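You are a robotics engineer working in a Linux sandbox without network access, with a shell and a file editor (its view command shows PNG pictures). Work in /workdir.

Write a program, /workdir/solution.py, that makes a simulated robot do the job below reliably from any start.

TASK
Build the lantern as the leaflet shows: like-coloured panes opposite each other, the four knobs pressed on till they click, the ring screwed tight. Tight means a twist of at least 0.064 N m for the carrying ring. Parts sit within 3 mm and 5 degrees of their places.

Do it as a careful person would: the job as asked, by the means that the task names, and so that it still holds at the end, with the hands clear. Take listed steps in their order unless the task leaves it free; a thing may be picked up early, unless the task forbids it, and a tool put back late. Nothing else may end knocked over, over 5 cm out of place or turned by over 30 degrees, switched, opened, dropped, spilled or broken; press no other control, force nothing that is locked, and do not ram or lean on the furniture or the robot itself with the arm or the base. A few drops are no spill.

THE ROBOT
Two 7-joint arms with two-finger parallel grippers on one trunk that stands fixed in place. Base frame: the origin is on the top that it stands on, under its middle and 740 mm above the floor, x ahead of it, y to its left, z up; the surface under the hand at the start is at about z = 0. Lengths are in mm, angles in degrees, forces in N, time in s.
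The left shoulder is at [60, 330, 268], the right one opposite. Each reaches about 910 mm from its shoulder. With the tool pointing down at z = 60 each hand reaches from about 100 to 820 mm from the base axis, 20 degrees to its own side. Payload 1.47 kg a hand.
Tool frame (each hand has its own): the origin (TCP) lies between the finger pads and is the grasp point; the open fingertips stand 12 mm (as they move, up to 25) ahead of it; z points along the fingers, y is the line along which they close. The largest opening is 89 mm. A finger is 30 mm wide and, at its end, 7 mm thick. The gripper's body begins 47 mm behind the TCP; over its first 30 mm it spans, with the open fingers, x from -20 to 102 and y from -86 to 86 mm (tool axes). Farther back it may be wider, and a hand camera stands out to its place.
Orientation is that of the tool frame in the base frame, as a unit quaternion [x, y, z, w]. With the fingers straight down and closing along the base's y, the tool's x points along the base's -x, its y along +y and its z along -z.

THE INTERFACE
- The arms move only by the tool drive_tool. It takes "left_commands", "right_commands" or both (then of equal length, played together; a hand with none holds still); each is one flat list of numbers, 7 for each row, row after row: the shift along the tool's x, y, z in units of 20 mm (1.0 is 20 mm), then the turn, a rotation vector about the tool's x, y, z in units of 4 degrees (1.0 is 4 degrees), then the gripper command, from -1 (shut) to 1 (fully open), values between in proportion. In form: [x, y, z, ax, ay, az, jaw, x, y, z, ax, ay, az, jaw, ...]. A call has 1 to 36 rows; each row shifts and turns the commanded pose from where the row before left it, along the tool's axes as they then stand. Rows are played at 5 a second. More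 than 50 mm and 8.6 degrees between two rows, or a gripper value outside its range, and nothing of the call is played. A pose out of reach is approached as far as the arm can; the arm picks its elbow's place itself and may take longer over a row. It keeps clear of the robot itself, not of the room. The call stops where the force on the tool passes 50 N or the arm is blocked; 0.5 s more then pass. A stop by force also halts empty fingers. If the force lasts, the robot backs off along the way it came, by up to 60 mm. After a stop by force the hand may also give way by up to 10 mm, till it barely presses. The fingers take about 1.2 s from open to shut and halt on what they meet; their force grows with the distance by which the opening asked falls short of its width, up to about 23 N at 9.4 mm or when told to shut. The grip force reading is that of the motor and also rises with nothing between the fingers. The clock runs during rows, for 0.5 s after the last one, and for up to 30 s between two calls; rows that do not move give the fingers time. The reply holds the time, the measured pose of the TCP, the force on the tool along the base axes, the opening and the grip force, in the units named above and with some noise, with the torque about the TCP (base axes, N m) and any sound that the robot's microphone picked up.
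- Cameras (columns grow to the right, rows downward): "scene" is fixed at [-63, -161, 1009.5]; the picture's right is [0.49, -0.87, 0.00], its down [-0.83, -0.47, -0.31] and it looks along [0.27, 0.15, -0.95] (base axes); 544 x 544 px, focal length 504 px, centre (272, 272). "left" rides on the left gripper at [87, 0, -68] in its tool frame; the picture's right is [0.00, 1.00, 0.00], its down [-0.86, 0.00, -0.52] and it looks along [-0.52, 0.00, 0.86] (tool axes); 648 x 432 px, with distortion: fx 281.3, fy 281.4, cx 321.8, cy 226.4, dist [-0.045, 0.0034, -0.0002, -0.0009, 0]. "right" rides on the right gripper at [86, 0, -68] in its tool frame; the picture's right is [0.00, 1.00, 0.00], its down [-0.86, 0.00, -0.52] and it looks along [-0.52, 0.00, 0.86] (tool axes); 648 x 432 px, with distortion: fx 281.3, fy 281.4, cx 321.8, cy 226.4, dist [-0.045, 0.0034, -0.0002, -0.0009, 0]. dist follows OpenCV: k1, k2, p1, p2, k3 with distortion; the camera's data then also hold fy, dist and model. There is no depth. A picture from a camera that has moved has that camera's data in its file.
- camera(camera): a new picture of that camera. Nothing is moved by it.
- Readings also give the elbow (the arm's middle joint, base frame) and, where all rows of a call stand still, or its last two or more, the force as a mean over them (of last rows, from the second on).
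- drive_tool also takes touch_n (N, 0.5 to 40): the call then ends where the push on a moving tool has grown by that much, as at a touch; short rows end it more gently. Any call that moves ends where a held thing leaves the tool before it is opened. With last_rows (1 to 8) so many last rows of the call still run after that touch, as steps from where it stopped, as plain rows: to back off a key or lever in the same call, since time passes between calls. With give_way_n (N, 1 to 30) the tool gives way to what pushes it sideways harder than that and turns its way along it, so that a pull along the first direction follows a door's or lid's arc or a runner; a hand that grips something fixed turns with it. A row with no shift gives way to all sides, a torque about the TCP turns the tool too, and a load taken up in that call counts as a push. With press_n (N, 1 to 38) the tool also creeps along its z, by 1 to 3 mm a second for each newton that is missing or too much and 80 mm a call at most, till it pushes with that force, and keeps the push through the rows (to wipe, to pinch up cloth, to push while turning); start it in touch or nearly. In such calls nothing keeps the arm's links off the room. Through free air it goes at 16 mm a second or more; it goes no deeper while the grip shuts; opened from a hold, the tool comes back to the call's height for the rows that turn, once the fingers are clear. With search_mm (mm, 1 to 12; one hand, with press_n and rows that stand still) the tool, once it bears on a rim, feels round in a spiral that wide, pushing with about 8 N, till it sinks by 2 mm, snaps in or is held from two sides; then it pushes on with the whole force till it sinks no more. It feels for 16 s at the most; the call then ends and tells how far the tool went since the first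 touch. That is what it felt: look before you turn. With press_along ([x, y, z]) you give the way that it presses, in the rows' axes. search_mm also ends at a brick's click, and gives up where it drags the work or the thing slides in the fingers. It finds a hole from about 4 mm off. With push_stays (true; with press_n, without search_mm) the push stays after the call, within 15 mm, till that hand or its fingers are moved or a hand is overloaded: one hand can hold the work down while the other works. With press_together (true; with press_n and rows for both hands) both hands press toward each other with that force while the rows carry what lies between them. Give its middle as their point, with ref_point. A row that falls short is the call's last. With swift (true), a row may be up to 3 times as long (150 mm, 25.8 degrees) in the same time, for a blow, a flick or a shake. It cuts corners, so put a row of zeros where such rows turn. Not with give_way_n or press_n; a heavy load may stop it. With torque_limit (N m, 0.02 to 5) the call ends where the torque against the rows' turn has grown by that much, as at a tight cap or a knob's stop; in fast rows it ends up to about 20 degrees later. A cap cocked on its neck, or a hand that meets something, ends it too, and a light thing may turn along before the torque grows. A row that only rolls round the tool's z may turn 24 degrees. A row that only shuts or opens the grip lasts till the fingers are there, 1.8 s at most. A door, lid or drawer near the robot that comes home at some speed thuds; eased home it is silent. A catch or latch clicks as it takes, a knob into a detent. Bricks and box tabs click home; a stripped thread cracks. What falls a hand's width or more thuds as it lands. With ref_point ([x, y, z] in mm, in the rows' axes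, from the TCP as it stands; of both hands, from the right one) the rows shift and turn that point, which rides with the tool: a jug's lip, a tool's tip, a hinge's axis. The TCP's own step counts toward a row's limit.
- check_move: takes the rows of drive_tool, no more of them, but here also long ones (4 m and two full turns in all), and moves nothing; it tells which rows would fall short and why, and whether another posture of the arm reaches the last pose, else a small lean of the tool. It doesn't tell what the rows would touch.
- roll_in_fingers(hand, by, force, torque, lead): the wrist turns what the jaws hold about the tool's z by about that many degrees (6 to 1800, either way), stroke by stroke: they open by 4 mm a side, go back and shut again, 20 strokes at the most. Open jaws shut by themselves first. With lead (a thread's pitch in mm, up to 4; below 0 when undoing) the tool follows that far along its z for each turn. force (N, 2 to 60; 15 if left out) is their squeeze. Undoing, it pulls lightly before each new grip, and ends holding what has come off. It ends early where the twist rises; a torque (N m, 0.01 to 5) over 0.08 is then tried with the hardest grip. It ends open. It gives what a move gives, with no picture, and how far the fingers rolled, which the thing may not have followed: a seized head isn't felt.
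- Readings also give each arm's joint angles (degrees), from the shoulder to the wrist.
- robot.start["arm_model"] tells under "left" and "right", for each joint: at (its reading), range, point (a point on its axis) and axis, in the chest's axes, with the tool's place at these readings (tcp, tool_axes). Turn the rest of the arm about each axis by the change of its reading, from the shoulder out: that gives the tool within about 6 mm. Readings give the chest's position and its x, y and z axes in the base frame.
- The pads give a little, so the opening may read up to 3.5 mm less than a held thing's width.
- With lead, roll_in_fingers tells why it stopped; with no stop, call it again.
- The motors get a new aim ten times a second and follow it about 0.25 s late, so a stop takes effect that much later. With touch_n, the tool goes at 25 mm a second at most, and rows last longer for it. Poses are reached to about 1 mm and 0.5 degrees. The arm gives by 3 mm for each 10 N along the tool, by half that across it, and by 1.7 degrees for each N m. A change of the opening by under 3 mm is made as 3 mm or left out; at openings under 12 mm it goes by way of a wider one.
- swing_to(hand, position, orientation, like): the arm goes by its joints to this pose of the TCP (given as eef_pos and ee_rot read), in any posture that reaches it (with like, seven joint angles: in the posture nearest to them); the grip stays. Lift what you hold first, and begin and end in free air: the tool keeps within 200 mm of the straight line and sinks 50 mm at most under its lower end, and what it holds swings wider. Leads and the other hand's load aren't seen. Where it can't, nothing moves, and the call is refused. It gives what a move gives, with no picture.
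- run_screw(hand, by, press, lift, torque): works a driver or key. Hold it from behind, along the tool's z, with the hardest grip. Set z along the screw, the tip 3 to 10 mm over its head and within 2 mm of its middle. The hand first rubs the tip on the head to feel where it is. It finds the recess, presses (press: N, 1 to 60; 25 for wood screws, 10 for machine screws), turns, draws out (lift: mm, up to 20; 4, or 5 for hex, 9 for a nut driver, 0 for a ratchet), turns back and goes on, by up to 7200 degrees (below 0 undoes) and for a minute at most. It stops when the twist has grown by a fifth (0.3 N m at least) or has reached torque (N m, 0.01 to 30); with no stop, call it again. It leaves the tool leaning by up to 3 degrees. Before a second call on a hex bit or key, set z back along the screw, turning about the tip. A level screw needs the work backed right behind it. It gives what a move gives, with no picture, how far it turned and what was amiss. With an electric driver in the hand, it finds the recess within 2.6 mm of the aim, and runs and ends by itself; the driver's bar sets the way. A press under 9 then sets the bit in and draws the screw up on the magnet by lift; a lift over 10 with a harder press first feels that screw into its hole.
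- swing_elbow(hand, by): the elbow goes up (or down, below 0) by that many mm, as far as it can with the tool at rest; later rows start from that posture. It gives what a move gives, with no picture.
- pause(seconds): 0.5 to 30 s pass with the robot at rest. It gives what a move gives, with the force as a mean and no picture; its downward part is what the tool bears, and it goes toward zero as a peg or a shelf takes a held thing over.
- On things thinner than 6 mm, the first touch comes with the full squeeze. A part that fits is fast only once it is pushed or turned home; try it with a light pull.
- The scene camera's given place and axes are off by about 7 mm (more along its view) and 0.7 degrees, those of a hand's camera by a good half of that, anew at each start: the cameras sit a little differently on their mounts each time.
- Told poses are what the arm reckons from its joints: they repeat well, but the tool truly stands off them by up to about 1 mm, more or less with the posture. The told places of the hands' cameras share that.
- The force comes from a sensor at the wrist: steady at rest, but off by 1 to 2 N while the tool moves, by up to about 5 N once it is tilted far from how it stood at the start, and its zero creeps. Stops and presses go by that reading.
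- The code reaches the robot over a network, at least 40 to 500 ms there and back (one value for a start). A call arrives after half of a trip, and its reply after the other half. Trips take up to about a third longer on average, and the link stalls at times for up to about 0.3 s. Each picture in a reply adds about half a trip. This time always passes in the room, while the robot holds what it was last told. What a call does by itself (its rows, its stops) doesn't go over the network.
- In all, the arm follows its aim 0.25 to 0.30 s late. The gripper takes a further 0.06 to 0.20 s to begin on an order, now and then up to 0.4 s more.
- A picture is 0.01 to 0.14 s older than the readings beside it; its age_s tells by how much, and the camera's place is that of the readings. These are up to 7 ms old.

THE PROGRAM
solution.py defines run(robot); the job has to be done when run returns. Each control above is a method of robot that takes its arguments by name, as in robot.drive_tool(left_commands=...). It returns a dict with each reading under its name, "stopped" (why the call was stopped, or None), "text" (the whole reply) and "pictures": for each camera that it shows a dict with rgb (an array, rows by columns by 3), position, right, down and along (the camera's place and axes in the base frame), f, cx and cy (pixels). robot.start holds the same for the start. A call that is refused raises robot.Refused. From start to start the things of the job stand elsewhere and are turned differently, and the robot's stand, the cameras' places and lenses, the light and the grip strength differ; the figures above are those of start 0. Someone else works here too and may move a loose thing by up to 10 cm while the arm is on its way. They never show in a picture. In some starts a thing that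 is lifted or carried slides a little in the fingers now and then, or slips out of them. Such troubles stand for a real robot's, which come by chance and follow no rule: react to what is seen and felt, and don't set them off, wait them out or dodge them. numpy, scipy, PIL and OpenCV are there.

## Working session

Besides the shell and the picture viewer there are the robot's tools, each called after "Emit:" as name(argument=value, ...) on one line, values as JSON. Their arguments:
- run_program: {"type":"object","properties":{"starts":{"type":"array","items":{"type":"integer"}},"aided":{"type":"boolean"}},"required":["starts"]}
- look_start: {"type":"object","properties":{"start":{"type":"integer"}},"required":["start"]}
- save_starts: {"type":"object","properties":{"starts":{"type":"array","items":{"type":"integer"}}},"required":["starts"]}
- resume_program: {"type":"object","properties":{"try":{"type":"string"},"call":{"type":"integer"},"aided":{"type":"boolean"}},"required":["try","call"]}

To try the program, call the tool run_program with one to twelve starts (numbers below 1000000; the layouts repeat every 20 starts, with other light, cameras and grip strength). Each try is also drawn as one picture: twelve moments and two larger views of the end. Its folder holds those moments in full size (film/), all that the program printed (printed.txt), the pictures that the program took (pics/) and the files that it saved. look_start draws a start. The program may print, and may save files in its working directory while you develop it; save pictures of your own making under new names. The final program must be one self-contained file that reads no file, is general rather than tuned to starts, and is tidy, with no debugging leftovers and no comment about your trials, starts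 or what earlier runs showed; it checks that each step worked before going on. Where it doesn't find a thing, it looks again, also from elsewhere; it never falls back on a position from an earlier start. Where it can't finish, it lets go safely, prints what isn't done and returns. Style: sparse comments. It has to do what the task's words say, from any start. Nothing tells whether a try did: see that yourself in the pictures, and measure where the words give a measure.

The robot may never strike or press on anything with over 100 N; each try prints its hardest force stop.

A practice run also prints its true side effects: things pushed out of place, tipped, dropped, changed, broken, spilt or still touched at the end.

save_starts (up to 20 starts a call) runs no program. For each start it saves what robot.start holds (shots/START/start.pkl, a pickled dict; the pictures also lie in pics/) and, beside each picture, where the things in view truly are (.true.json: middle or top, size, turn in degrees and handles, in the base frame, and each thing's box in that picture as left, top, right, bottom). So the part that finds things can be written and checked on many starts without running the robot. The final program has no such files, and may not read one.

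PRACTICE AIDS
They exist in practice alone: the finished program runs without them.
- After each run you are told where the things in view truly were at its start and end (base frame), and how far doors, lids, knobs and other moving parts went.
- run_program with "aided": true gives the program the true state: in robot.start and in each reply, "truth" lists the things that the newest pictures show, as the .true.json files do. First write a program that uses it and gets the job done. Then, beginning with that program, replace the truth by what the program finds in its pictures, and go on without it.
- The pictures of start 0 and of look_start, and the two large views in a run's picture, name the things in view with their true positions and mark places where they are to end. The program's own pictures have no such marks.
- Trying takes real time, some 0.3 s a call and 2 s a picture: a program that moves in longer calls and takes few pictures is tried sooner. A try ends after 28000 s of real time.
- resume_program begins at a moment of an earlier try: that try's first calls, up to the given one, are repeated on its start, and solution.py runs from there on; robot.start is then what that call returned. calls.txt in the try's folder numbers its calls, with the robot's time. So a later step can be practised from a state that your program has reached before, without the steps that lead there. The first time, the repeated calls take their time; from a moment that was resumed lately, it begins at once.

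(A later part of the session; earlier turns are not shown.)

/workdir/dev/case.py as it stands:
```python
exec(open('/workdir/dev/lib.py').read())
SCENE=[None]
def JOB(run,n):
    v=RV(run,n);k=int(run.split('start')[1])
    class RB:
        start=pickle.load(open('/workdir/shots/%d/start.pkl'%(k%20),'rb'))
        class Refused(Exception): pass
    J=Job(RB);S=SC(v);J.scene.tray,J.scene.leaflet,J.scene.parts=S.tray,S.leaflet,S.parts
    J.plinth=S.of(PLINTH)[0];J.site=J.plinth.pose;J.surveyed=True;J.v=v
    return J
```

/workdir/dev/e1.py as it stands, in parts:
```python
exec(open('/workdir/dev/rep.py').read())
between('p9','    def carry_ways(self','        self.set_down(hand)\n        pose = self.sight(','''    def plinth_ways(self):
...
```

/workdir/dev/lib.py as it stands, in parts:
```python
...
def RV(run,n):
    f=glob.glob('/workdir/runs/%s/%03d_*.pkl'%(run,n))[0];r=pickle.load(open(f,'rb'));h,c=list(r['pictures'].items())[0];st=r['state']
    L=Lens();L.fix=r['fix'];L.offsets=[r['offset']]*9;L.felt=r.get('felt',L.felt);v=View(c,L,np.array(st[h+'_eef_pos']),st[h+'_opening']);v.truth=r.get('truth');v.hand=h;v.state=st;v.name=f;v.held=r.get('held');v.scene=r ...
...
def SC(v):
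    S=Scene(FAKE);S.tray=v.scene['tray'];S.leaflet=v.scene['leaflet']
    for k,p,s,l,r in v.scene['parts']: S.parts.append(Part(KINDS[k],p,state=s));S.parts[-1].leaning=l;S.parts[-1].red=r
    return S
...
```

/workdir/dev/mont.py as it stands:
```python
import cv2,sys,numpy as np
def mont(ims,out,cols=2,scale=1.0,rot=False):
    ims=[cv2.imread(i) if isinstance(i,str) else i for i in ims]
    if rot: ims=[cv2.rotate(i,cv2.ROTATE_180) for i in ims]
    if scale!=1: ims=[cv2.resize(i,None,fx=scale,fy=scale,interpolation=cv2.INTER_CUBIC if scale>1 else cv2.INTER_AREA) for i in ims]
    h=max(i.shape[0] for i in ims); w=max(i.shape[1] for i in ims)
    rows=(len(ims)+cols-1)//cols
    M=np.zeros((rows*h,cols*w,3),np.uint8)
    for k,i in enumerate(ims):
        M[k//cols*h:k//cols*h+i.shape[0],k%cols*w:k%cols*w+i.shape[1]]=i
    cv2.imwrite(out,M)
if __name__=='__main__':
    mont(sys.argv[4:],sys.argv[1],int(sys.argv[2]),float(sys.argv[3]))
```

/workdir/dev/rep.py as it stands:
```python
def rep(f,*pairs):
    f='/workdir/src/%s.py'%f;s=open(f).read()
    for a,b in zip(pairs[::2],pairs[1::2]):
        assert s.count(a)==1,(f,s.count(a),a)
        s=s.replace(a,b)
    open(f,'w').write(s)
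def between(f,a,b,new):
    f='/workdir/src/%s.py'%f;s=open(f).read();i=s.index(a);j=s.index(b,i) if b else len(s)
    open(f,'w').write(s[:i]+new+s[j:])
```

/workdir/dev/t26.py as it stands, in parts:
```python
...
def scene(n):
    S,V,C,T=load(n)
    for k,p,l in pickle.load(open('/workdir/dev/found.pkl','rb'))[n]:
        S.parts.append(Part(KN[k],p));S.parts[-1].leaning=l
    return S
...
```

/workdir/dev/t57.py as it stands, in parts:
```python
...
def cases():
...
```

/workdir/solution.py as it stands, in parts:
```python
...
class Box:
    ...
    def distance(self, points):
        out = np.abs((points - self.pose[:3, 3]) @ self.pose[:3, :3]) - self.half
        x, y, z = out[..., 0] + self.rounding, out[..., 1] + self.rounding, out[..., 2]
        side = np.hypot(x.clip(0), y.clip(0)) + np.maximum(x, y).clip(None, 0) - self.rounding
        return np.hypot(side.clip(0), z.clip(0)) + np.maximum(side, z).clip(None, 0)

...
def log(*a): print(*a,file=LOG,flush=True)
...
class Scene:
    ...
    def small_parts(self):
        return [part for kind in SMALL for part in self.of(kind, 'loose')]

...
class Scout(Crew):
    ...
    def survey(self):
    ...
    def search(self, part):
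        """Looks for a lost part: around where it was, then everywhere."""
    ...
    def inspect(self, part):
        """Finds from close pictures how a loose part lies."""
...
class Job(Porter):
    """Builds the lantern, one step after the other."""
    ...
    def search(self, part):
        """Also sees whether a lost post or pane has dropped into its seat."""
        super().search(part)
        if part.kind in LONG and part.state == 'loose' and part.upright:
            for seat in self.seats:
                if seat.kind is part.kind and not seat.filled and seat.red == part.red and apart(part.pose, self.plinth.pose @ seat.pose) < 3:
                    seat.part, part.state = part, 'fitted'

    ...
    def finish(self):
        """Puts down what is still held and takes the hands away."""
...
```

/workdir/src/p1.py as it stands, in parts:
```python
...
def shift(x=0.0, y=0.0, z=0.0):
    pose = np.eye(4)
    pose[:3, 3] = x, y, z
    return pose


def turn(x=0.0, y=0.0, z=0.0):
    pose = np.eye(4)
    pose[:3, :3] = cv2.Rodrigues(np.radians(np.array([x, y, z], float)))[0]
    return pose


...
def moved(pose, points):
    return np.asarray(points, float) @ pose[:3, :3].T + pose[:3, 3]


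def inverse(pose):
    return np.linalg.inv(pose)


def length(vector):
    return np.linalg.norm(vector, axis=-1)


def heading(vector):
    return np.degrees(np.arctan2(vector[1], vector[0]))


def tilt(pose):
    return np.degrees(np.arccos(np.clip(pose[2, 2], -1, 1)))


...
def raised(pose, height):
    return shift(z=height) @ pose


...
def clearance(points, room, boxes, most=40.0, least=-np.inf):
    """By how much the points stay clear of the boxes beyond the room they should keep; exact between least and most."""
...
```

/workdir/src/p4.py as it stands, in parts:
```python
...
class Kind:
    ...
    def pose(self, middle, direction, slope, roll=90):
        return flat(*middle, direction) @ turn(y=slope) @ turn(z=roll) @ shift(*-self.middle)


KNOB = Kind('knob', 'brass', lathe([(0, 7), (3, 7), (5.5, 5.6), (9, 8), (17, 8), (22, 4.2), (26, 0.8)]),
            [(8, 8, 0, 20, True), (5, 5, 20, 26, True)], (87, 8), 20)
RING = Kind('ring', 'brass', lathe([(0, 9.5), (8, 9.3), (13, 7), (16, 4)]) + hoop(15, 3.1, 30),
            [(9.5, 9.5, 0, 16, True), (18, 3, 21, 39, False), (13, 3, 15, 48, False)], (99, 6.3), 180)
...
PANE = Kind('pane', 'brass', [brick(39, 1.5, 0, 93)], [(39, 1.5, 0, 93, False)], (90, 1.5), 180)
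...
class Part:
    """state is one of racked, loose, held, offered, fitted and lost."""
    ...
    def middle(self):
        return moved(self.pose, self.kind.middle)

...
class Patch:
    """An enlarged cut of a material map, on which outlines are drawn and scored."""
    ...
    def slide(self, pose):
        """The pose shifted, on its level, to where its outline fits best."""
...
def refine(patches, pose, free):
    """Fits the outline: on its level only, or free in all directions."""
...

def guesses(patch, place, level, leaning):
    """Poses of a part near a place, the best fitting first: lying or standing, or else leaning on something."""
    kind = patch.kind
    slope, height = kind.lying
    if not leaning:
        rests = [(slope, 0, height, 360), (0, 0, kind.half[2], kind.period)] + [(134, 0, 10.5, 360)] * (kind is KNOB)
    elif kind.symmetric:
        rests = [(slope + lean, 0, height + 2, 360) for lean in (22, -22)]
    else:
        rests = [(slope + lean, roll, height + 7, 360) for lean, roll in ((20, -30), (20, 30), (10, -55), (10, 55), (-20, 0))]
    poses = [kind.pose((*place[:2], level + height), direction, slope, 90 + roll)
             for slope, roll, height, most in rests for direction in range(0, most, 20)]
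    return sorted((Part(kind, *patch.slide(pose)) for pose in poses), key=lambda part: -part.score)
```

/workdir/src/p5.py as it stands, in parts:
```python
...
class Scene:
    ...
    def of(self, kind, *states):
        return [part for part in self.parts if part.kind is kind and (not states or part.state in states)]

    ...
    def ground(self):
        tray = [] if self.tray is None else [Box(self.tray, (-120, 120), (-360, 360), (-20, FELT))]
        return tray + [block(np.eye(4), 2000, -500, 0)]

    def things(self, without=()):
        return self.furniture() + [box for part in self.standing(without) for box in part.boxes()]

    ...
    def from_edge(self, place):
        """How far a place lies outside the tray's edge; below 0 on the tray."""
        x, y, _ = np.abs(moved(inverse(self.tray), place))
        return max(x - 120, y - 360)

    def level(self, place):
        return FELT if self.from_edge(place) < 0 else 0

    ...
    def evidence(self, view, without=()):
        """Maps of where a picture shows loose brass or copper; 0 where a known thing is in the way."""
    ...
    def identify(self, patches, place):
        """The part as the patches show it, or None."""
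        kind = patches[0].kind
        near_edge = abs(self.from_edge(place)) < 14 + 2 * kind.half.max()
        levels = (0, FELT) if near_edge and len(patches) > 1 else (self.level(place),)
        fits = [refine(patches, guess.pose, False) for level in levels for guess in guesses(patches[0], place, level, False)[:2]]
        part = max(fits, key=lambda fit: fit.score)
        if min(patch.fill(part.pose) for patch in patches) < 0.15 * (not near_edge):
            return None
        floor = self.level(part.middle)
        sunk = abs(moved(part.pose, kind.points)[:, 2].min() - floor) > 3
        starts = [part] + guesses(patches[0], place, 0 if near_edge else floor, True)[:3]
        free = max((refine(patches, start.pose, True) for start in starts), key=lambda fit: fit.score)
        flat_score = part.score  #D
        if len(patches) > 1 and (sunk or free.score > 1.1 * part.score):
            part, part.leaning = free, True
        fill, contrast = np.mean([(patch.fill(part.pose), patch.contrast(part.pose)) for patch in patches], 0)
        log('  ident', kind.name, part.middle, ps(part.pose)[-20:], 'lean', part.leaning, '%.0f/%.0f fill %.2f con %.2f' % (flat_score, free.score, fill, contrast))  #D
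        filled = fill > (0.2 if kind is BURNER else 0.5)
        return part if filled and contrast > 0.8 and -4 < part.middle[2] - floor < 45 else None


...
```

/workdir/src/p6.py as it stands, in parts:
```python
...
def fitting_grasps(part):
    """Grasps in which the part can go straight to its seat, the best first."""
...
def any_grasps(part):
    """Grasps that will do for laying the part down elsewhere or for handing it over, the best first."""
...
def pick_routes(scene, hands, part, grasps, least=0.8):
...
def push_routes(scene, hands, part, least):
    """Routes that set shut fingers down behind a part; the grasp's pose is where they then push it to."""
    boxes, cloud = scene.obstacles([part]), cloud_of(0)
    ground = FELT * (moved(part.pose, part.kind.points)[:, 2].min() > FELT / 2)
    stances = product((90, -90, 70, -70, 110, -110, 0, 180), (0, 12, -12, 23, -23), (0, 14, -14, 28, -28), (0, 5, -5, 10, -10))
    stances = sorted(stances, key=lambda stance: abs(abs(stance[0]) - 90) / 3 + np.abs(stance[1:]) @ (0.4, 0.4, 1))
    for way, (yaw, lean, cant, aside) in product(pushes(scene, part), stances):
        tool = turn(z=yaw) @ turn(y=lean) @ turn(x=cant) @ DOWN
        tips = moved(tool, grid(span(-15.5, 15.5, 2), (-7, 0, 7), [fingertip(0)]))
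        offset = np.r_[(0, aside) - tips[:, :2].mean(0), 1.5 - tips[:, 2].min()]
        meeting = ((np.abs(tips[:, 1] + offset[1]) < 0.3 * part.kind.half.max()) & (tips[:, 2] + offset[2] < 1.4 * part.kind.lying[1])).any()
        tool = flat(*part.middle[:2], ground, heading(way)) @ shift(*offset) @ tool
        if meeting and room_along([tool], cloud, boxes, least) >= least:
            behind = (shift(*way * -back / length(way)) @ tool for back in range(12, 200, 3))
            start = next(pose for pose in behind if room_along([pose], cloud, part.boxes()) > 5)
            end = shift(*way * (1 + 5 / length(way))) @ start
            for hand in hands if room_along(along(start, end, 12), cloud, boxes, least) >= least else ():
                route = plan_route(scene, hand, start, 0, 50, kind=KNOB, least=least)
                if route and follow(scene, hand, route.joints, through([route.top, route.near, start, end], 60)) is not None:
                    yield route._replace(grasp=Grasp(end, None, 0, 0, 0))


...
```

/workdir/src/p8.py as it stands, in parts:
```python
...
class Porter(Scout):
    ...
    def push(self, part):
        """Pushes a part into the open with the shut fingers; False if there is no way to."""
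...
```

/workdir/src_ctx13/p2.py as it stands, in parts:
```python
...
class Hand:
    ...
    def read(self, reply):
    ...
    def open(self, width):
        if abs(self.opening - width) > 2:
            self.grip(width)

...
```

```bash
cd /workdir; cat > dev/t5.py <<'E'
exec(open('/workdir/dev/case.py').read())
from collections import Counter
seed=int(sys.argv[1]);rng=np.random.default_rng(seed);C=Counter();t00=time.time();bad=[]
CASES=(('025_start159',82),('025_start145',114),('025_start148',125),('025_start143',158),('025_start140',98),('025_start155',79))
Js=[JOB(*c) for c in CASES]
while time.time()-t00<float(sys.argv[2]):
    i=rng.integers(6);J=Js[i];S=J.scene;S.parts=[p for p in S.parts if p.state=='fitted']
    kind=KNOB if rng.random()<.7 else RING
    xy=J.site[:2,3]+rng.normal(size=2)*(110,170)
    if not 70<xy[0]<560: continue
    lev=S.level(np.r_[xy,0]);p=Part(kind,kind.pose((*xy,lev+kind.lying[1]),rng.uniform(0,360),kind.lying[0]))
    boxes=S.things()+S.ground()[:1]*(lev==0);z=np.zeros(len(kind.points))
    def cl(p): return clearance(moved(p.pose,kind.points),z,boxes)
    if cl(p)<0: continue
    if kind is KNOB or rng.random()<.3:
        d=turn(z=rng.uniform(0,360))[:3,0]
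        for k in range(rng.integers(100)):
            q=Part(kind,shift(*d)@p.pose)
            if cl(q)<0.3 or S.level(q.middle)!=lev: break
            p=q
    if lev and S.from_edge(p.middle)>-3: continue
    S.parts.append(p);t0=time.time()
    if any(pick_routes(S,J.hands,p,chain(fitting_grasps(p),any_grasps(p)),0.8)): r='grasp'
    else:
        rt=next(push_routes(S,J.hands,p,0.8),None)
        if rt:
            q=Part(kind,shift(*(rt.grasp.tool-rt.goal)[:3,3])@p.pose);q.pose=raised(q.pose,S.level(q.middle)-lev);S.parts[-1]=q
            r='push+grasp' if any(pick_routes(S,J.hands,q,any_grasps(q),0.8)) else 'push+tight' if any(pick_routes(S,J.hands,q,any_grasps(q),-1)) else 'push+none'
            S.parts[-1]=p
        elif any(pick_routes(S,J.hands,p,any_grasps(p),-1)): r='tight'
        elif any(push_routes(S,J.hands,p,-1)): r='tightpush'
        else: r='NONE'
        print(CASES[i][0][4:],kind.name,p.middle.round(),'dir %.0f'%heading(p.pose[:3,2]),'site',(p.middle-J.site[:3,3])[:2].round(),'edge %.0f'%S.from_edge(p.middle),'leaf %.0f'%-moved(inverse(S.leaflet),p.middle)[0],r,rt and (rt.grasp.tool-rt.goal)[:2,3].round(),'%.0fs'%(time.time()-t0),flush=True)
    C[r]+=1
print(C)
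E
export OMP_NUM_THREADS=1 OPENBLAS_NUM_THREADS=1; python3 dev/t5.py 1 300 > /tmp/a1 & python3 dev/t5.py 2 300 > /tmp/a2; wait; cat /tmp/a1 /tmp/a2
```

```text
start148 knob [121. 384.   8.] dir -54 site [-157.  446.] edge 79 leaf 372 push+none [-29.  28.] 17s
start145 knob [67. 37.  8.] dir 10 site [-241.   53.] edge 90 leaf 388 push+grasp [-33. 110.] 20s
start143 knob [513.  34.   8.] dir 19 site [179. -21.] edge 61 leaf 9 push+grasp [-19. -72.] 8s
start155 knob [203. -57.  20.] dir 138 site [-79. -33.] edge -41 leaf 267 push+grasp [   0. -115.] 8s
start148 knob [ 451. -120.    8.] dir -25 site [174. -58.] edge 51 leaf 9 push+grasp [ -27. -112.] 8s
start155 ring [ 522. -259.    6.] dir 133 site [ 239. -236.] edge 120 leaf -63 push+grasp [-72. -19.] 9s
start155 knob [ 322. -135.   20.] dir -19 site [  40. -112.] edge -80 leaf 144 tight None 16s
start140 knob [215. 106.  20.] dir 115 site [-76.  51.] edge -54 leaf 254 push+grasp [  0. 115.] 8s
start140 knob [148.  29.   8.] dir 125 site [-144.  -27.] edge 14 leaf 322 push+grasp [ -30. -111.] 10s
start148 knob [ 28. -83.   8.] dir -170 site [-250.  -21.] edge 132 leaf 434 push+grasp [ 73. -18.] 10s
start143 knob [369. 135.  20.] dir 130 site [35. 79.] edge -83 leaf 143 push+grasp [72. 20.] 7s
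start140 knob [299. 136.  20.] dir 83 site [ 8. 81.] edge -102 leaf 169 push+grasp [-111.   30.] 6s
start155 knob [266.  59.  20.] dir -7 site [-17.  83.] edge -104 leaf 211 push+grasp [111.  30.] 7s
start145 knob [251. -95.  20.] dir 107 site [-58. -79.] edge -90 leaf 207 push+grasp [-75.  -2.] 6s
start159 knob [329.  80.  20.] dir 112 site [ 29. -77.] edge -117 leaf 202 push+grasp [111. -30.] 5s
start140 knob [463.  52.   8.] dir 60 site [172.  -3.] edge 61 leaf 7 push+grasp [  -0. -115.] 6s
start155 knob [190.  -9.  20.] dir -178 site [-92.  14.] edge -28 leaf 283 push+grasp [ -0. 115.] 5s
start159 knob [312.  84.  20.] dir 17 site [ 12. -73.] edge -101 leaf 218 push+grasp [115.   0.] 4s
start148 knob [ 275. -135.   20.] dir 3 site [ -3. -73.] edge -114 leaf 183 push+none [-115.   -3.] 13s
start155 knob [227. -98.  20.] dir -165 site [-56. -74.] edge -65 leaf 241 push+grasp [-115.   -0.] 6s
start155 knob [ 136. -359.    8.] dir -139 site [-146. -335.] edge 26 leaf 316 NONE None 12s
start155 knob [59. 49.  8.] dir 4 site [-223.   73.] edge 103 leaf 417 push+grasp [-58. 100.] 26s
start140 knob [214.   8.  20.] dir 108 site [-77. -47.] edge -53 leaf 256 push+grasp [ 19. -72.] 7s
start148 knob [ 81. -25.   8.] dir 117 site [-196.   37.] edge 77 leaf 384 push+grasp [ -55. -101.] 15s
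Counter({'grasp': 171, 'push+grasp': 20, 'push+none': 2, 'tight': 1, 'NONE': 1})
start155 knob [ 324. -103.   20.] dir -158 site [ 42. -80.] edge -78 leaf 144 push+grasp [75.  0.] 9s
start155 knob [359.  12.  20.] dir 146 site [76. 35.] edge -43 leaf 116 push+grasp [ 30. 111.] 8s
start140 knob [212.  40.  20.] dir 161 site [-79. -15.] edge -50 leaf 258 push+grasp [  0. 115.] 12s
start159 ring [135. 266.   6.] dir 93 site [-165.  108.] edge 76 leaf 401 push+grasp [53. 53.] 21s
start145 knob [ 270. -193.   20.] dir -80 site [ -39. -178.] edge -106 leaf 189 push+grasp [-2. 75.] 4s
start143 knob [382. -29.  20.] dir 14 site [ 48. -85.] edge -70 leaf 145 tightpush None 20s
start143 ring [146. 302.   6.] dir -110 site [-187.  246.] edge 65 leaf 348 push+grasp [   0. -115.] 7s
start143 knob [311. -47.  20.] dir -121 site [ -22. -102.] edge -99 leaf 217 tight None 22s
start140 knob [214. -14.  20.] dir -118 site [-78. -69.] edge -52 leaf 256 push+none [-53.  53.] 17s
start155 knob [147. -49.   8.] dir 139 site [-136.  -25.] edge 15 leaf 324 push+grasp [-19. -72.] 7s
start143 knob [414.  86.  20.] dir -26 site [81. 31.] edge -37 leaf 102 push+grasp [ -0. 115.] 6s
start155 knob [ 362. -100.   20.] dir 137 site [ 79. -76.] edge -40 leaf 106 push+grasp [72. 19.] 6s
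start155 knob [ 319. -105.   20.] dir -50 site [ 36. -81.] edge -83 leaf 149 push+grasp [115.   0.] 5s
start159 knob [269. 236.  20.] dir 93 site [-31.  78.] edge -58 leaf 266 push+grasp [-115.   -0.] 6s
start148 knob [ 117. -257.    8.] dir 72 site [-161. -195.] edge 46 leaf 333 push+grasp [-60.  98.] 6s
start148 knob [148.  -3.   8.] dir -101 site [-130.   59.] edge 10 leaf 319 push+grasp [-11.  38.] 7s
start148 knob [216.  15.  20.] dir 71 site [-61.  77.] edge -59 leaf 252 push+grasp [52. 54.] 7s
start143 knob [307. -18.  20.] dir 149 site [-26. -74.] edge -95 leaf 218 push+none [40.  0.] 16s
start145 knob [448. -16.   8.] dir 23 site [140.  -1.] edge 49 leaf 9 NONE None 26s
Counter({'grasp': 145, 'push+grasp': 14, 'push+none': 2, 'tightpush': 1, 'tight': 1, 'NONE': 1})
```

```bash
cd /workdir; cat dev/mk.sh; cat > dev/e_push.py <<'E'


def run(robot):
    job = Job(robot)
    job.survey()
    parts = job.scene.small_parts()
    boxes = lambda p: job.scene.things([p]) + job.scene.ground()[:1] * (job.scene.level(p.middle) == 0)
    parts.sort(key=lambda p: min(b.distance(p.middle) for b in boxes(p)) - 30 * (p.kind is RING))
    for part in parts[:3]:
        try:
            log('STEP push', part.kind.name, part.middle)
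            job.inspect(part)
            if part.kind is RING:
                job.failures = 0
            ok = job.push(part)
            log('  pushed', ok, 'expected', part.middle)
            if ok:
                job.search(part)
        except Failed as error:
            log('FAILED', error)
    job.finish()
E
bash dev/mk.sh dev/e_push.py; python3 -c "import ast;ast.parse(open('solution.py').read())"
```

```text
#!/bin/bash
# dev/mk.sh [experiment]  -> solution.py with the dev lines
cd /workdir; cat src/p1.py dev/dbg.py $(ls src/p[2-9].py) $1 > solution.py; python3 -m py_compile solution.py
```

Emit:
run_program(starts=[140,148,143,145], aided=true)

```text
start 140: the program ran to its end; ended at 399 s after 197 calls; force stops 0; side effects: none; picture: runs/026_start140/film.png
truly, at the start (base frame, mm): lantern plinth middle [205.0, 35.0, 34.0], turned -179.0 degrees; copper oil burner middle [431.0, 267.0, 19.0], turned -70.0 degrees; grooved post middle [351.0, 416.0, 78.0], turned -90.0 degrees; red jali pane middle [321.0, -67.0, 63.0], turned 0.0 degrees; grooved post middle [351.0, 366.0, 78.0], turned -90.0 degrees; green jali pane middle [321.0, -167.0, 63.0], turned 0.0 degrees; grooved post middle [351.0, 316.0, 78.0], turned -90.0 degrees; red jali pane middle [321.0, -117.0, 63.0], turned 0.0 degrees; grooved post middle [351.0, 266.0, 78.0], turned -90.0 degrees; green jali pane middle [321.0, -217.0, 63.0], turned 0.0 degrees; domed lantern roof middle [231.0, 346.0, 53.0], turned -90.0 degrees; acorn knob middle [411.0, -235.0, 10.0], turned -8.0 degrees; acorn knob middle [143.0, -276.0, 8.0], turned -167.0 degrees; acorn knob middle [238.0, -132.0, 20.0], turned -138.0 degrees; acorn knob middle [345.0, -284.0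, 8.0], turned 120.0 degrees; carrying ring middle [327.0, 167.0, 18.0], turned -89.0 degrees
truly, at the end (base frame, mm): lantern plinth middle [205.0, 35.0, 34.0], turned -179.0 degrees; copper oil burner middle [431.0, 267.0, 19.0], turned -70.0 degrees; grooved post middle [351.0, 416.0, 78.0], turned -90.0 degrees; red jali pane middle [321.0, -67.0, 63.0], turned 0.0 degrees; grooved post middle [351.0, 366.0, 78.0], turned -90.0 degrees; green jali pane middle [321.0, -167.0, 63.0], turned 0.0 degrees; grooved post middle [351.0, 316.0, 78.0], turned -90.0 degrees; red jali pane middle [321.0, -117.0, 63.0], turned 0.0 degrees; grooved post middle [351.0, 266.0, 78.0], turned -90.0 degrees; green jali pane middle [321.0, -217.0, 63.0], turned 0.0 degrees; domed lantern roof middle [231.0, 346.0, 53.0], turned -90.0 degrees; acorn knob middle [422.0, -155.0, 8.0], turned 102.0 degrees; acorn knob middle [192.0, -368.0, 8.0], turned -167.0 degrees; acorn knob middle [238.0, -132.0, 20.0], turned -138.0 degrees; acorn knob middle [324.0, -295.0, 8.0], turned -162.0 degrees; carrying ring middle [327.0, 167.0, 18.0], turned -89.0 degrees

start 148: the program ran to its end; ended at 282 s after 167 calls; force stops 0; side effects: none; picture: runs/026_start148/film.png
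truly, at the start (base frame, mm): lantern plinth middle [221.0, -78.0, 34.0], turned -55.0 degrees; copper oil burner middle [421.0, 44.0, 19.0], turned -67.0 degrees; grooved post middle [342.0, 268.0, 78.0], turned -89.0 degrees; red jali pane middle [322.0, -216.0, 63.0], turned 1.0 degrees; grooved post middle [343.0, 218.0, 78.0], turned -89.0 degrees; green jali pane middle [324.0, -316.0, 63.0], turned 1.0 degrees; grooved post middle [344.0, 168.0, 78.0], turned -89.0 degrees; red jali pane middle [323.0, -266.0, 63.0], turned 1.0 degrees; grooved post middle [345.0, 118.0, 78.0], turned -89.0 degrees; green jali pane middle [325.0, -366.0, 63.0], turned 1.0 degrees; domed lantern roof middle [224.0, 195.0, 53.0], turned -89.0 degrees; acorn knob middle [184.0, -237.0, 20.0], turned 35.0 degrees; acorn knob middle [204.0, -293.0, 20.0], turned 76.0 degrees; acorn knob middle [255.0, -210.0, 20.0], turned -76.0 degrees; acorn knob middle [362.0, -402.0, 20.0], turned 139.0 degrees; carrying ring middle [404.0, -76.0, 13.0], turned 108.0 degrees
truly, at the end (base frame, mm): lantern plinth middle [221.0, -78.0, 34.0], turned -55.0 degrees; copper oil burner middle [421.0, 44.0, 19.0], turned -67.0 degrees; grooved post middle [342.0, 268.0, 78.0], turned -89.0 degrees; red jali pane middle [322.0, -216.0, 63.0], turned 1.0 degrees; grooved post middle [343.0, 218.0, 78.0], turned -89.0 degrees; green jali pane middle [324.0, -316.0, 63.0], turned 1.0 degrees; grooved post middle [344.0, 168.0, 78.0], turned -89.0 degrees; red jali pane middle [323.0, -266.0, 63.0], turned 1.0 degrees; grooved post middle [345.0, 118.0, 78.0], turned -89.0 degrees; green jali pane middle [325.0, -366.0, 63.0], turned 1.0 degrees; domed lantern roof middle [224.0, 195.0, 53.0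], turned -89.0 degrees; acorn knob middle [184.0, -237.0, 20.0], turned 35.0 degrees; acorn knob middle [196.0, -323.0, 20.0], turned -116.0 degrees; acorn knob middle [255.0, -210.0, 20.0], turned -76.0 degrees; acorn knob middle [420.0, -382.0, 8.0], turned -32.0 degrees; carrying ring middle [409.0, -66.0, 17.0], turned -27.0 degrees

start 143: the program ran to its end; ended at 342 s after 148 calls; force stops 0; side effects: none; picture: runs/026_start143/film.png
truly, at the start (base frame, mm): lantern plinth middle [194.0, -71.0, 31.0], turned -177.0 degrees; copper oil burner middle [341.0, 179.0, 28.0], turned 150.0 degrees; grooved post middle [401.0, 416.0, 78.0], turned -90.0 degrees; red jali pane middle [371.0, -72.0, 62.0], turned 0.0 degrees; grooved post middle [401.0, 366.0, 78.0], turned -90.0 degrees; green jali pane middle [372.0, -172.0, 62.0], turned 0.0 degrees; grooved post middle [401.0, 316.0, 78.0], turned -90.0 degrees; red jali pane middle [371.0, -122.0, 62.0], turned 0.0 degrees; grooved post middle [401.0, 266.0, 78.0], turned -90.0 degrees; green jali pane middle [372.0, -222.0, 62.0], turned 0.0 degrees; domed lantern roof middle [281.0, 346.0, 53.0], turned -90.0 degrees; acorn knob middle [305.0, -236.0, 20.0], turned -100.0 degrees; acorn knob middle [195.0, 147.0, 8.0], turned 88.0 degrees; acorn knob middle [406.0, -250.0, 20.0], turned -94.0 degrees; acorn knob middle [188.0, 116.0, 8.0], turned 122.0 degrees; carrying ring middle [434.0, 115.0, 18.0], turned 74.0 degrees
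truly, at the end (base frame, mm): lantern plinth middle [194.0, -71.0, 31.0], turned -177.0 degrees; copper oil burner middle [341.0, 179.0, 28.0], turned 150.0 degrees; grooved post middle [401.0, 416.0, 78.0], turned -90.0 degrees; red jali pane middle [371.0, -72.0, 62.0], turned 0.0 degrees; grooved post middle [401.0, 366.0, 78.0], turned -90.0 degrees; green jali pane middle [372.0, -172.0, 62.0], turned 0.0 degrees; grooved post middle [401.0, 316.0, 78.0], turned -90.0 degrees; red jali pane middle [371.0, -122.0, 62.0], turned 0.0 degrees; grooved post middle [401.0, 266.0, 78.0], turned -90.0 degrees; green jali pane middle [372.0, -222.0, 62.0], turned 0.0 degrees; domed lantern roof middle [281.0, 346.0, 53.0], turned -90.0 degrees; acorn knob middle [305.0, -236.0, 20.0], turned -100.0 degrees; acorn knob middle [195.0, 147.0, 8.0], turned 88.0 degrees; acorn knob middle [528.0, -226.0, 8.0], turned 11.0 degrees; acorn knob middle [177.0, 131.0, 8.0], turned 114.0 degrees; carrying ring middle [434.0, 115.0, 18.0], turned 74.0 degrees

start 145: the program ran to its end; ended at 296 s after 171 calls; force stops 0; side effects: none; picture: runs/026_start145/film.png
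truly, at the start (base frame, mm): lantern plinth middle [238.0, -8.0, 34.0], turned -89.0 degrees; copper oil burner middle [421.0, 190.0, 19.0], turned -82.0 degrees; grooved post middle [340.0, 315.0, 78.0], turned -89.0 degrees; red jali pane middle [323.0, -169.0, 63.0], turned 1.0 degrees; grooved post middle [342.0, 265.0, 78.0], turned -89.0 degrees; green jali pane middle [325.0, -269.0, 63.0], turned 1.0 degrees; grooved post middle [343.0, 215.0, 78.0], turned -89.0 degrees; red jali pane middle [324.0, -219.0, 63.0], turned 1.0 degrees; grooved post middle [344.0, 165.0, 78.0], turned -89.0 degrees; green jali pane middle [326.0, -319.0, 63.0], turned 1.0 degrees; domed lantern roof middle [222.0, 242.0, 53.0], turned -89.0 degrees; acorn knob middle [184.0, -99.0, 20.0], turned 117.0 degrees; acorn knob middle [218.0, 96.0, 20.0], turned -102.0 degrees; acorn knob middle [249.0, -141.0, 20.0], turned 119.0 degrees; acorn knob middle [267.0, -355.0, 20.0], turned -136.0 degrees; carrying ring middle [282.0, 118.0, 18.0], turned 133.0 degrees
truly, at the end (base frame, mm): lantern plinth middle [238.0, -8.0, 34.0], turned -89.0 degrees; copper oil burner middle [421.0, 190.0, 19.0], turned -82.0 degrees; grooved post middle [340.0, 315.0, 78.0], turned -89.0 degrees; red jali pane middle [323.0, -169.0, 63.0], turned 1.0 degrees; grooved post middle [342.0, 265.0, 78.0], turned -89.0 degrees; green jali pane middle [325.0, -269.0, 63.0], turned 1.0 degrees; grooved post middle [343.0, 215.0, 78.0], turned -89.0 degrees; red jali pane middle [324.0, -219.0, 63.0], turned 1.0 degrees; grooved post middle [344.0, 165.0, 78.0], turned -89.0 degrees; green jali pane middle [326.0, -319.0, 63.0], turned 1.0 degrees; domed lantern roof middle [222.0, 242.0, 53.0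], turned -89.0 degrees; acorn knob middle [208.0, -107.0, 20.0], turned 140.0 degrees; acorn knob middle [218.0, 96.0, 20.0], turned -102.0 degrees; acorn knob middle [249.0, -141.0, 20.0], turned 119.0 degrees; acorn knob middle [296.0, -428.0, 8.0], turned -63.0 degrees; carrying ring middle [256.0, 117.0, 18.0], turned 135.0 degrees
```

```bash
cd /workdir; for s in 140 148 143 145; do echo == $s; sed -n '/STEP push/,$p' runs/026_start$s/log.txt | grep -E "^STEP|push|FAILED|loose|touch_n': 7" | cut -c1-150; done
```

```text
== 140
STEP push knob [ 410.1 -235.7   10.5]
  loose knob at [ 410.6 -234.7   10.5] tilt 134 dir 16 TRUE d [-0.4  0.3  0.5] tilt 137 yaw -8.0
  push knob [ 410.6 -234.7   10.5] [ 29.9 111.    0. ]
  166.2 r [ 448.6 -171.1   30.7] e [ -2.2 -10.5   0.8] F [ 0.3 -1.1  3.5] Tz 0.06 op 0.0 {'touch_n': 7}
  167.6 r [ 451.8 -162.8   31.8] e [ 1.  -2.2  1.9] F [ 1.  -1.2  4.5] Tz 0.03 op 0.0 {'touch_n': 7}
  pushed True expected [ 441.6 -125.9   10.5]
  loose knob at [ 421.5 -155.8   10.5] tilt 134 dir 2 TRUE d [-0.5 -0.8  2.5] tilt 87 yaw 102.0
STEP push knob [ 345.2 -284.7    8. ]
  loose knob at [ 345.4 -284.6   10.5] tilt 134 dir -53 TRUE d [ 0.4 -0.6  2.5] tilt 87 yaw 120.0
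  push knob [ 345.4 -284.6   10.5] [-34.7 -19.9   0. ]
  221.2 r [ 344.2 -308.5   30.3] e [ 0.3 -0.5  0.4] F [0.8 0.2 0.9] Tz 0.05 op 0.0 {'touch_n': 7}
  pushed True expected [ 311.1 -305.1   10.5]
  loose knob at [ 324.1 -295.5   10.5] tilt 134 dir -80 TRUE d [ 0.1 -0.5  2.5] tilt 92 yaw -162.0
STEP push knob [ 142.9 -277.4   10.5]
  loose knob at [ 143.7 -277.3   10.5] tilt 134 dir 104 TRUE d [ 0.7 -1.3  2.5] tilt 87 yaw -167.0
  push knob [ 143.7 -277.3   10.5] [ 57.3 -99.7   0. ]
  357.4 l [ 184.3 -339.2   30. ] e [-5.7  9.5  0.1] F [-0.3  1.4  3.5] Tz -0.02 op 0.0 {'touch_n': 7}
  358.7 l [ 188.8 -347.3   29.8] e [-1.2  1.4 -0.1] F [-0.4  1.5  3.8] Tz -0.04 op 0.0 {'touch_n': 7}
  pushed True expected [ 199.9 -375.5   10.5]
  loose knob at [ 192.7 -367.8   10.5] tilt 134 dir 115 TRUE d [0.7 0.2 2.5] tilt 92 yaw -167.0
== 148
STEP push ring [405.1 -76.1  11.5]
  loose ring LEAN at [403.8 -76.6  12.7] tilt 122 dir 24 TRUE d [-0.2 -0.6 -0.3] tilt 120 yaw 108.0
  push ring [403.8 -76.6  12.7] [-11.2  38.4   0. ]
  139.0 l [416.6 -78.2  30.3] e [ 2.1 -0.5  1.8] F [ 3.5 -2.1  2.3] Tz -0.04 op 0.0 {'touch_n': 7}
  pushed True expected [394.7 -38.7  12.7]
  loose ring LEAN at [408.5 -66.5  18.3] tilt 121 dir 35 TRUE d [-0.5 -1.5  1.3] tilt 102 yaw -26.0
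STEP push knob [ 363.6 -401.6   20. ]
  loose knob at [ 362.3 -401.8   20. ] tilt 87 dir 11 TRUE d [0.3 0.2 0. ] tilt 87 yaw 138.0
  push knob [ 362.3 -401.8   20. ] [98.3 59.7  0. ]
  192.8 r [ 428.3 -378.5   40.1] e [-9.3 -4.8 -0.4] F [ 0.1  0.1 -0.5] Tz 0.01 op 0.0 {'touch_n': 7}
  194.1 r [ 435.8 -373.6   40.1] e [-1.8  0.1 -0.4] F [ 0.4  0.3 -0.7] Tz 0.03 op 0.0 {'touch_n': 7}
  pushed True expected [ 458.8 -342.1   20. ]
  loose knob at [ 419.8 -382.1    8. ] tilt 87 dir 56 TRUE d [-0.2 -0.1  0. ] tilt 87 yaw -32.0
STEP push knob [ 202.9 -294.1   20. ]
  loose knob at [ 203.4 -293.2   20. ] tilt 87 dir -26 TRUE d [-0.6 -0.2  0. ] tilt 87 yaw 76.0
  push knob [ 203.4 -293.2   20. ] [  0.9 -40.    0. ]
  249.5 l [ 205.2 -299.2   41.8] e [ 0.7 -0.6 -0.5] F [-0.4 -0.2  0.1] Tz 0.06 op 0.0 {'touch_n': 7}
  pushed True expected [ 204.9 -333.8   20. ]
  loose knob at [ 194.6 -323.2   20. ] tilt 87 dir -25 TRUE d [-1.4 -0.2  0. ] tilt 88 yaw -116.0
== 143
STEP push knob [ 406.3 -251.1   20. ]
  loose knob at [ 405.2 -250.1   20. ] tilt 87 dir 166 TRUE d [-0.8 -0.1  0. ] tilt 87 yaw -94.0
  push knob [ 405.2 -250.1   20. ] [111.   30.1   0. ]
  179.7 r [ 485.5 -249.1   41.4] e [-9.8 -3.2 -0.5] F [ 0.6 -0.9 -1. ] Tz 0.03 op 0.0 {'touch_n': 7}
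  181.2 r [ 493.6 -246.5   41.4] e [-1.7 -0.6 -0.5] F [ 0.8 -1.5 -0.9] Tz 0.04 op 0.0 {'touch_n': 7}
  pushed True expected [ 514.6 -220.6   20. ]
  loose knob at [ 528.2 -226.4    8. ] tilt 87 dir 100 TRUE d [ 0.2 -0.4  0. ] tilt 87 yaw 11.0
STEP push knob [195.3 148.6   8. ]
  loose knob at [195.8 147.    8. ] tilt 87 dir -93 TRUE d [0.8 0.  0. ] tilt 87 yaw 88.0
  pushed False expected [195.8 147.    8. ]
STEP push knob [188.5 117.7   8. ]
  loose knob at [188.9 116.4   8. ] tilt 87 dir 33 TRUE d [0.9 0.4 0. ] tilt 87 yaw 122.0
  push knob [188.9 116.4   8. ] [-53.2  52.9   0. ]
  311.4 l [167.  111.   32.6] e [ 27.9 -27.9   1.8] F [ 0.  -0.1  2. ] Tz 0.06 op 0.0 {'touch_n': 7} stopped in row 15 (left hand): touch
  pushed True expected [163.6 141.4   8. ]
  loose knob at [176.8 131.4   8. ] tilt 87 dir 24 TRUE d [-0.2  0.4  0. ] tilt 92 yaw 114.0
== 145
STEP push knob [ 267.8 -355.    20. ]
  loose knob at [ 267.2 -355.2   20. ] tilt 87 dir -34 TRUE d [ 0.2 -0.2  0. ] tilt 87 yaw -136.0
  push knob [ 267.2 -355.2   20. ] [ 54.5 -51.5   0. ]
  154.7 r [ 295.4 -388.5   40. ] e [-0.9  0.4 -0.9] F [-0.1  0.4  0. ] Tz 0.01 op 0.0 {'touch_n': 7}
  pushed True expected [ 320.7 -406.3   20. ]
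  loose knob LEAN at [ 296.4 -428.1    6.6] tilt 122 dir 31 TRUE d [ 0.4 -0.1 -1.4] tilt 92 yaw -63.0
STEP push ring [283.  118.7  18.3]
  loose ring at [282.3 117.5  18.3] tilt 99 dir 43 TRUE d [ 0.3 -0.5  0.3] tilt 99 yaw 133.0
  push ring [282.3 117.5  18.3] [-40.   -1.1   0. ]
  211.7 r [281.  112.5  40.6] e [-0.5  0.1  0.1] F [ 0.8 -0.3  0.3] Tz 0.02 op 0.0 {'touch_n': 7}
  pushed True expected [241.9 116.5  18.3]
  loose ring at [256.1 117.9  18.3] tilt 99 dir 45 TRUE d [0.1 0.9 0.3] tilt 99 yaw 135.0
STEP push knob [183.6 -98.8  20. ]
  loose knob at [183.6 -98.5  20. ] tilt 87 dir 15 TRUE d [-0.4  0.5  0. ] tilt 87 yaw 117.0
  push knob [183.6 -98.5  20. ] [ 29.1 -27.5   0. ]
  268.4 l [ 185.4 -107.    37.6] e [ 0.1 -0.1 -0.2] F [-1.1  0.1  1.2] Tz -0.01 op 0.0 {'touch_n': 7}
  pushed True expected [ 212.8 -126.    20. ]
  loose knob at [217.7  96.8  20. ] tilt 87 dir 156 TRUE d [-0.3  0.8  0. ] tilt 87 yaw -102.0
  loose knob at [ 208.4 -106.5   20. ] tilt 87 dir 62 TRUE d [0.4 0.5 0. ] tilt 92 yaw 140.0
```

```bash
cd /workdir; cat > dev/t6.py <<'E'
exec(open('/workdir/dev/lib.py').read())
from collections import Counter
C=Counter();cases=[]
for f in sorted(glob.glob('/workdir/runs/02[2-6]*/log.txt')):
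    L=open(f).read().split('\n');pics=[];step=''
    for l in L:
        if l.startswith('STEP'): pics=[];step=l
        m=re.match(r'  pic (\d+)_(\w+)',l)
        if m: pics.append((int(m[1]),m[2]))
        m=re.match(r'  loose knob( LEAN)? at \[(.*?)\] tilt (\d+).*TRUE d \[(.*?)\] tilt (\d+)',l)
        if m and pics and all(p[1]=='view' for p in pics) and len(pics)==2 and 'search' not in step:
            pos=np.array(m[2].split(),float);k=(int(round(int(m[3])/45)*45),bool(m[1]),int(round(int(m[5])/45)*45),'table' if pos[2]<14 else 'tray');C[k]+=1
            if k[0]!=90 or k[2]!=90 or k[3]=='table': cases.append((f.split('/')[3],[p[0] for p in pics],pos,int(m[3]),int(m[5])))
            pics=[]
for k in sorted(C): print(k,C[k])
for run,ns,pos,est,true in cases:
    V=[RV(run,n) for n in ns];S=SC(V[-1]);p=min(S.of(KNOB,'loose'),key=lambda p:length(p.middle-pos))
    P=[Patch(v,KNOB,p.middle,S.evidence(v,[p])['brass']) for v in V];G=guesses(P[0],p.middle,S.level(pos),False)
    sc=[max(refine(P,g.pose,False).score for g in [g for g in G if abs(tilt(g.pose)-t)<3][:2]) for t in (87,134)]
    print(run,ns,pos.round(),'est',est,'true',true,'ratio %.3f'%(sc[1]/sc[0]))
E
python3 dev/t6.py
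```

```text
(0, False, 0, 'table') 1
(90, False, 90, 'table') 20
(90, False, 90, 'tray') 83
(135, False, 90, 'table') 1
(135, False, 135, 'table') 1
022_start102 [82, 83] [ 266. -327.    8.] est 87 true 87 ratio 0.940
022_start104 [64, 65] [ 206. -156.    8.] est 87 true 87 ratio 0.846
022_start104 [72, 73] [201.   3.   8.] est 87 true 87 ratio 0.938
022_start111 [78, 79] [ 438. -284.    8.] est 87 true 87 ratio 0.891
022_start111 [101, 102] [ 310. -277.    8.] est 87 true 74 ratio 0.951
022_start112 [70, 71] [171. -79.   8.] est 87 true 87 ratio 0.878
022_start112 [78, 79] [169. -81.  13.] est 0 true 0 ratio 1.597
022_start112 [89, 90] [508. -99.   8.] est 87 true 87 ratio 0.961
025_start140 [59, 60] [ 510. -160.    8.] est 87 true 87 ratio 0.873
025_start140 [65, 66] [ 345. -284.    8.] est 87 true 87 ratio 0.937
025_start140 [68, 69] [ 510. -157.    8.] est 87 true 87 ratio 0.885
025_start143 [100, 101] [188. 116.   8.] est 87 true 87 ratio 0.946
025_start143 [109, 110] [195. 146.   8.] est 87 true 87 ratio 0.829
025_start147 [69, 70] [ 194. -186.    8.] est 87 true 87 ratio 0.853
025_start147 [87, 88] [ 476. -226.    8.] est 87 true 92 ratio 0.935
025_start154 [75, 76] [498. 502.   8.] est 87 true 87 ratio 0.869
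025_start158 [74, 75] [ 184. -106.    8.] est 87 true 87 ratio 0.945
025_start158 [92, 93] [183. -73.   8.] est 87 true 92 ratio 0.940
025_start159 [62, 63] [167.  23.   8.] est 87 true 87 ratio 0.953
026_start140 [23, 24] [ 411. -235.   10.] est 134 true 137 ratio 1.320
026_start140 [28, 29] [ 345. -285.   10.] est 134 true 87 ratio 1.007
026_start143 [28, 29] [196. 147.   8.] est 87 true 87 ratio 0.960
026_start143 [30, 31] [189. 116.   8.] est 87 true 87 ratio 0.895
```

```bash
cd /workdir; cat > dev/t2.py <<'E'
exec(open('/workdir/dev/rep.py').read())
rep('p4',"""    return sorted((Part(kind, *patch.slide(pose)) for pose in poses), key=lambda part: -part.score)
""","""    return sorted((Part(kind, *patch.slide(pose)) for pose in poses), key=merit, reverse=True)
""","def guesses(patch,",'''def merit(part):
    """A fit's score, less for a knob that would rest on its tip, which is rare."""
    return part.score * (0.88 if part.kind is KNOB and tilt(part.pose) > 120 else 1)


def guesses(patch,''')
rep('p5',"        part = max(fits, key=lambda fit: fit.score)\n","        part = max(fits, key=merit)\n")
rep('p6',"1.5 - tips[:, 2].min()]","(1.5 if part.kind is PANE else 2.5) - tips[:, 2].min()]")
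E
python3 dev/t2.py; grep -c FAILED runs/025_*/log.txt; cat runs/025_*/log.txt | grep FAILED | sort | uniq -c | sort -rn; grep -B12 -A6 -m1 "cannot get out" runs/025_start145/log.txt | cut -c1-190;  grep -B14 -m1 "does not click" runs/025_start145/log.txt | cut -c1-190
```

```text
runs/025_start140/log.txt:13
runs/025_start143/log.txt:15
runs/025_start145/log.txt:15
runs/025_start147/log.txt:1
runs/025_start148/log.txt:20
runs/025_start153/log.txt:1
runs/025_start154/log.txt:6
runs/025_start155/log.txt:13
runs/025_start158/log.txt:2
runs/025_start159/log.txt:14
     27 FAILED the knob is no longer where it was
     23 FAILED no ring can be taken
     14 FAILED no knob can be taken
     13 FAILED the ring is no longer where it was
      7 FAILED the knob slipped
      3 FAILED no hand can get there
      2 FAILED the burner slipped
      1 FAILED the roof slipped
      1 FAILED the ring is not on its thread
      1 FAILED the right hand was stopped (stopped in row 3 (right hand): the held thing left the tool; the commanded pose is now the measured one)
      1 FAILED the right hand cannot get out of the way
      1 FAILED the post slipped
      1 FAILED the plinth slipped
      1 FAILED the pane slipped
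      1 FAILED the knob does not click
      1 FAILED the fingers missed the ring
      1 FAILED the burner is no longer where it was
      1 FAILED no burner can be taken
  898.4 r [248.3 -64.8 169.3] e [0.  0.9 0.1] F [2.2 0.4 0. ] Tz 0.04 op 28.8 
  899.9 r [248.1 -63.7 194.3] e [-0.   1.2  0.1] F [2.3 0.3 0. ] Tz 0.05 op 28.8 
  901.0 r [248.1 -63.7 203.5] e [ 0.   0.8 -0.3] F [2.2 0.4 0.1] Tz 0.04 op 28.8 
  pic 084_done_knob
  fitted knob at [266.3 -59.2 163. ] tilt 0 dir 0 TRUE d [0.3 0.8 0. ] tilt 0 yaw -175.0
STEP click knob @854
 route right cost 6.4 (254.9 -62.5 191.3 | yaw 33.7 tilt 91.6 dir 17) [ 97. -46.   2. 174. -93.  82. 128.]
  902.8 r [247.6 -64.  304.6] e [-0.3 -0.3 -0.6] F [ 2.3  0.7 -0.2] Tz 0.0 op 28.8 
   no flight [ 12.3 -70.5  92.3 156.9 135.8 -26.3 -47.9] [ 97.1 -46.4   2.  174.3 -92.6  81.8 127.6]
 route left cost 2.3 (266.3 -62.7 200.3 | yaw 180.0 tilt 180.0 dir 0) [  62.   -6.    0.  116.   -0.   70. -118.]
   no flight [ 12.3 -70.5  92.3 156.9 135.8 -26.3 -47.9] [ -17.   -38.3  -18.6  119.5  -11.5   97.2 -153.3]
   no flight [ 12.3 -70.5  92.3 156.9 135.8 -26.3 -47.9] [-119.8  -53.6   35.5  117.2   29.5  108.2  153.1]
FAILED the right hand cannot get out of the way
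STEP click knob @854
 route left cost 2.3 (268.8 -61.7 200.3 | yaw -135.0 tilt 180.0 dir 45) [ 62.  -6.   0. 116.  -0.  70. -73.]
  906.0 r [ 248.  -124.2  374.7] e [ 0.1 -0.5 -0.5] F [2.3 0.6 0. ] Tz 0.01 op 28.8 
  910.5 r [ 251.  -539.5  399.9] e [ 1.   0.5 -0.1] F [1.3 0.2 0. ] Tz 0.02 op 28.8 {'swing': [-17.0, -38.0, -19.0, 119.0, -11.0, 97.0, -153.0]}
  913.7 l [268.7 -61.5 274.4] e [-0.1  0.2  0.1] F [-0.9 -0.7  0.1] Tz 0.01 op 88.7 {'swing': [62.0, -6.0, 0.0, 116.0, -0.0, 70.0, -73.0]}
  916.7 l [268.6 -61.4 274.3] e [-0.2  0.3  0. ] F [-1.1 -0.8  0.3] Tz 0.0 op 0.0 
  919.1 l [269.7 -61.9 215.6] e [ 0.7 -0.3 -0.7] F [-0.9 -0.7  0.1] Tz 0.01 op 0.0 
  921.8 l [269.4 -62.1 199.6] e [ 0.4 -0.5  7.3] F [-1.2 -0.7  1.1] Tz 0.01 op 0.0 {'touch_n': 4} stopped in row 10 (left hand): touch
  tip at -0.7
  924.1 l [271.3 -65.9 198.7] e [ 1.9 -3.8 -0.9] F [-1.8  1.3 26. ] Tz 0.02 op 0.0 {'press_n': 25}
  925.7 l [268.8 -61.5 193.9] e [ -2.3   4.  -15.7] F [ 0.6 -2.7  1.5] Tz 0.01 op 0.0 
  926.8 l [268.9 -61.6 194. ] e [-0.2  0.3 -0.5] F [-0.2 -1.8  0.9] Tz 0.02 op 0.0 
  929.1 l [273.6 -67.8 190.8] e [ 4.7 -6.2 -3.2] F [ 0.7 -0.7 31.8] Tz 0.0 op 0.0 {'press_n': 32} heard: snap
  930.9 l [271.9 -64.8 190.9] e [ -2.    3.  -13.2] F [ 1.6 -3.5 12. ] Tz -0.04 op 0.0 
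  932.2 l [271.9 -64.4 191. ] e [-0.5  1.  -4.9] F [ 1.3 -4.5  4.4] Tz 0.0 op 0.0 
  933.3 l [271.5 -64.3 191. ] e [-0.8  0.9 -1.8] F [ 0.1 -2.8  3.8] Tz 0.01 op 0.0  heard: pop
  934.4 l [271.  -64.1 191.3] e [-0.7  0.6 -1.3] F [ 0.7 -1.5  1.5] Tz 0.01 op 0.0 
  935.8 l [269.  -61.2 205.9] e [ 0.   0.4 -0.4] F [-1.1 -0.7  0. ] Tz 0.01 op 0.0 
  937.7 l [269.  -61.4 199.8] e [0.  0.2 7.5] F [-1.1 -0.6  1. ] Tz 0.01 op 0.0 {'touch_n': 4} stopped in row 6 (left hand): touch
  tip now at -0.5
FAILED the knob does not click
```

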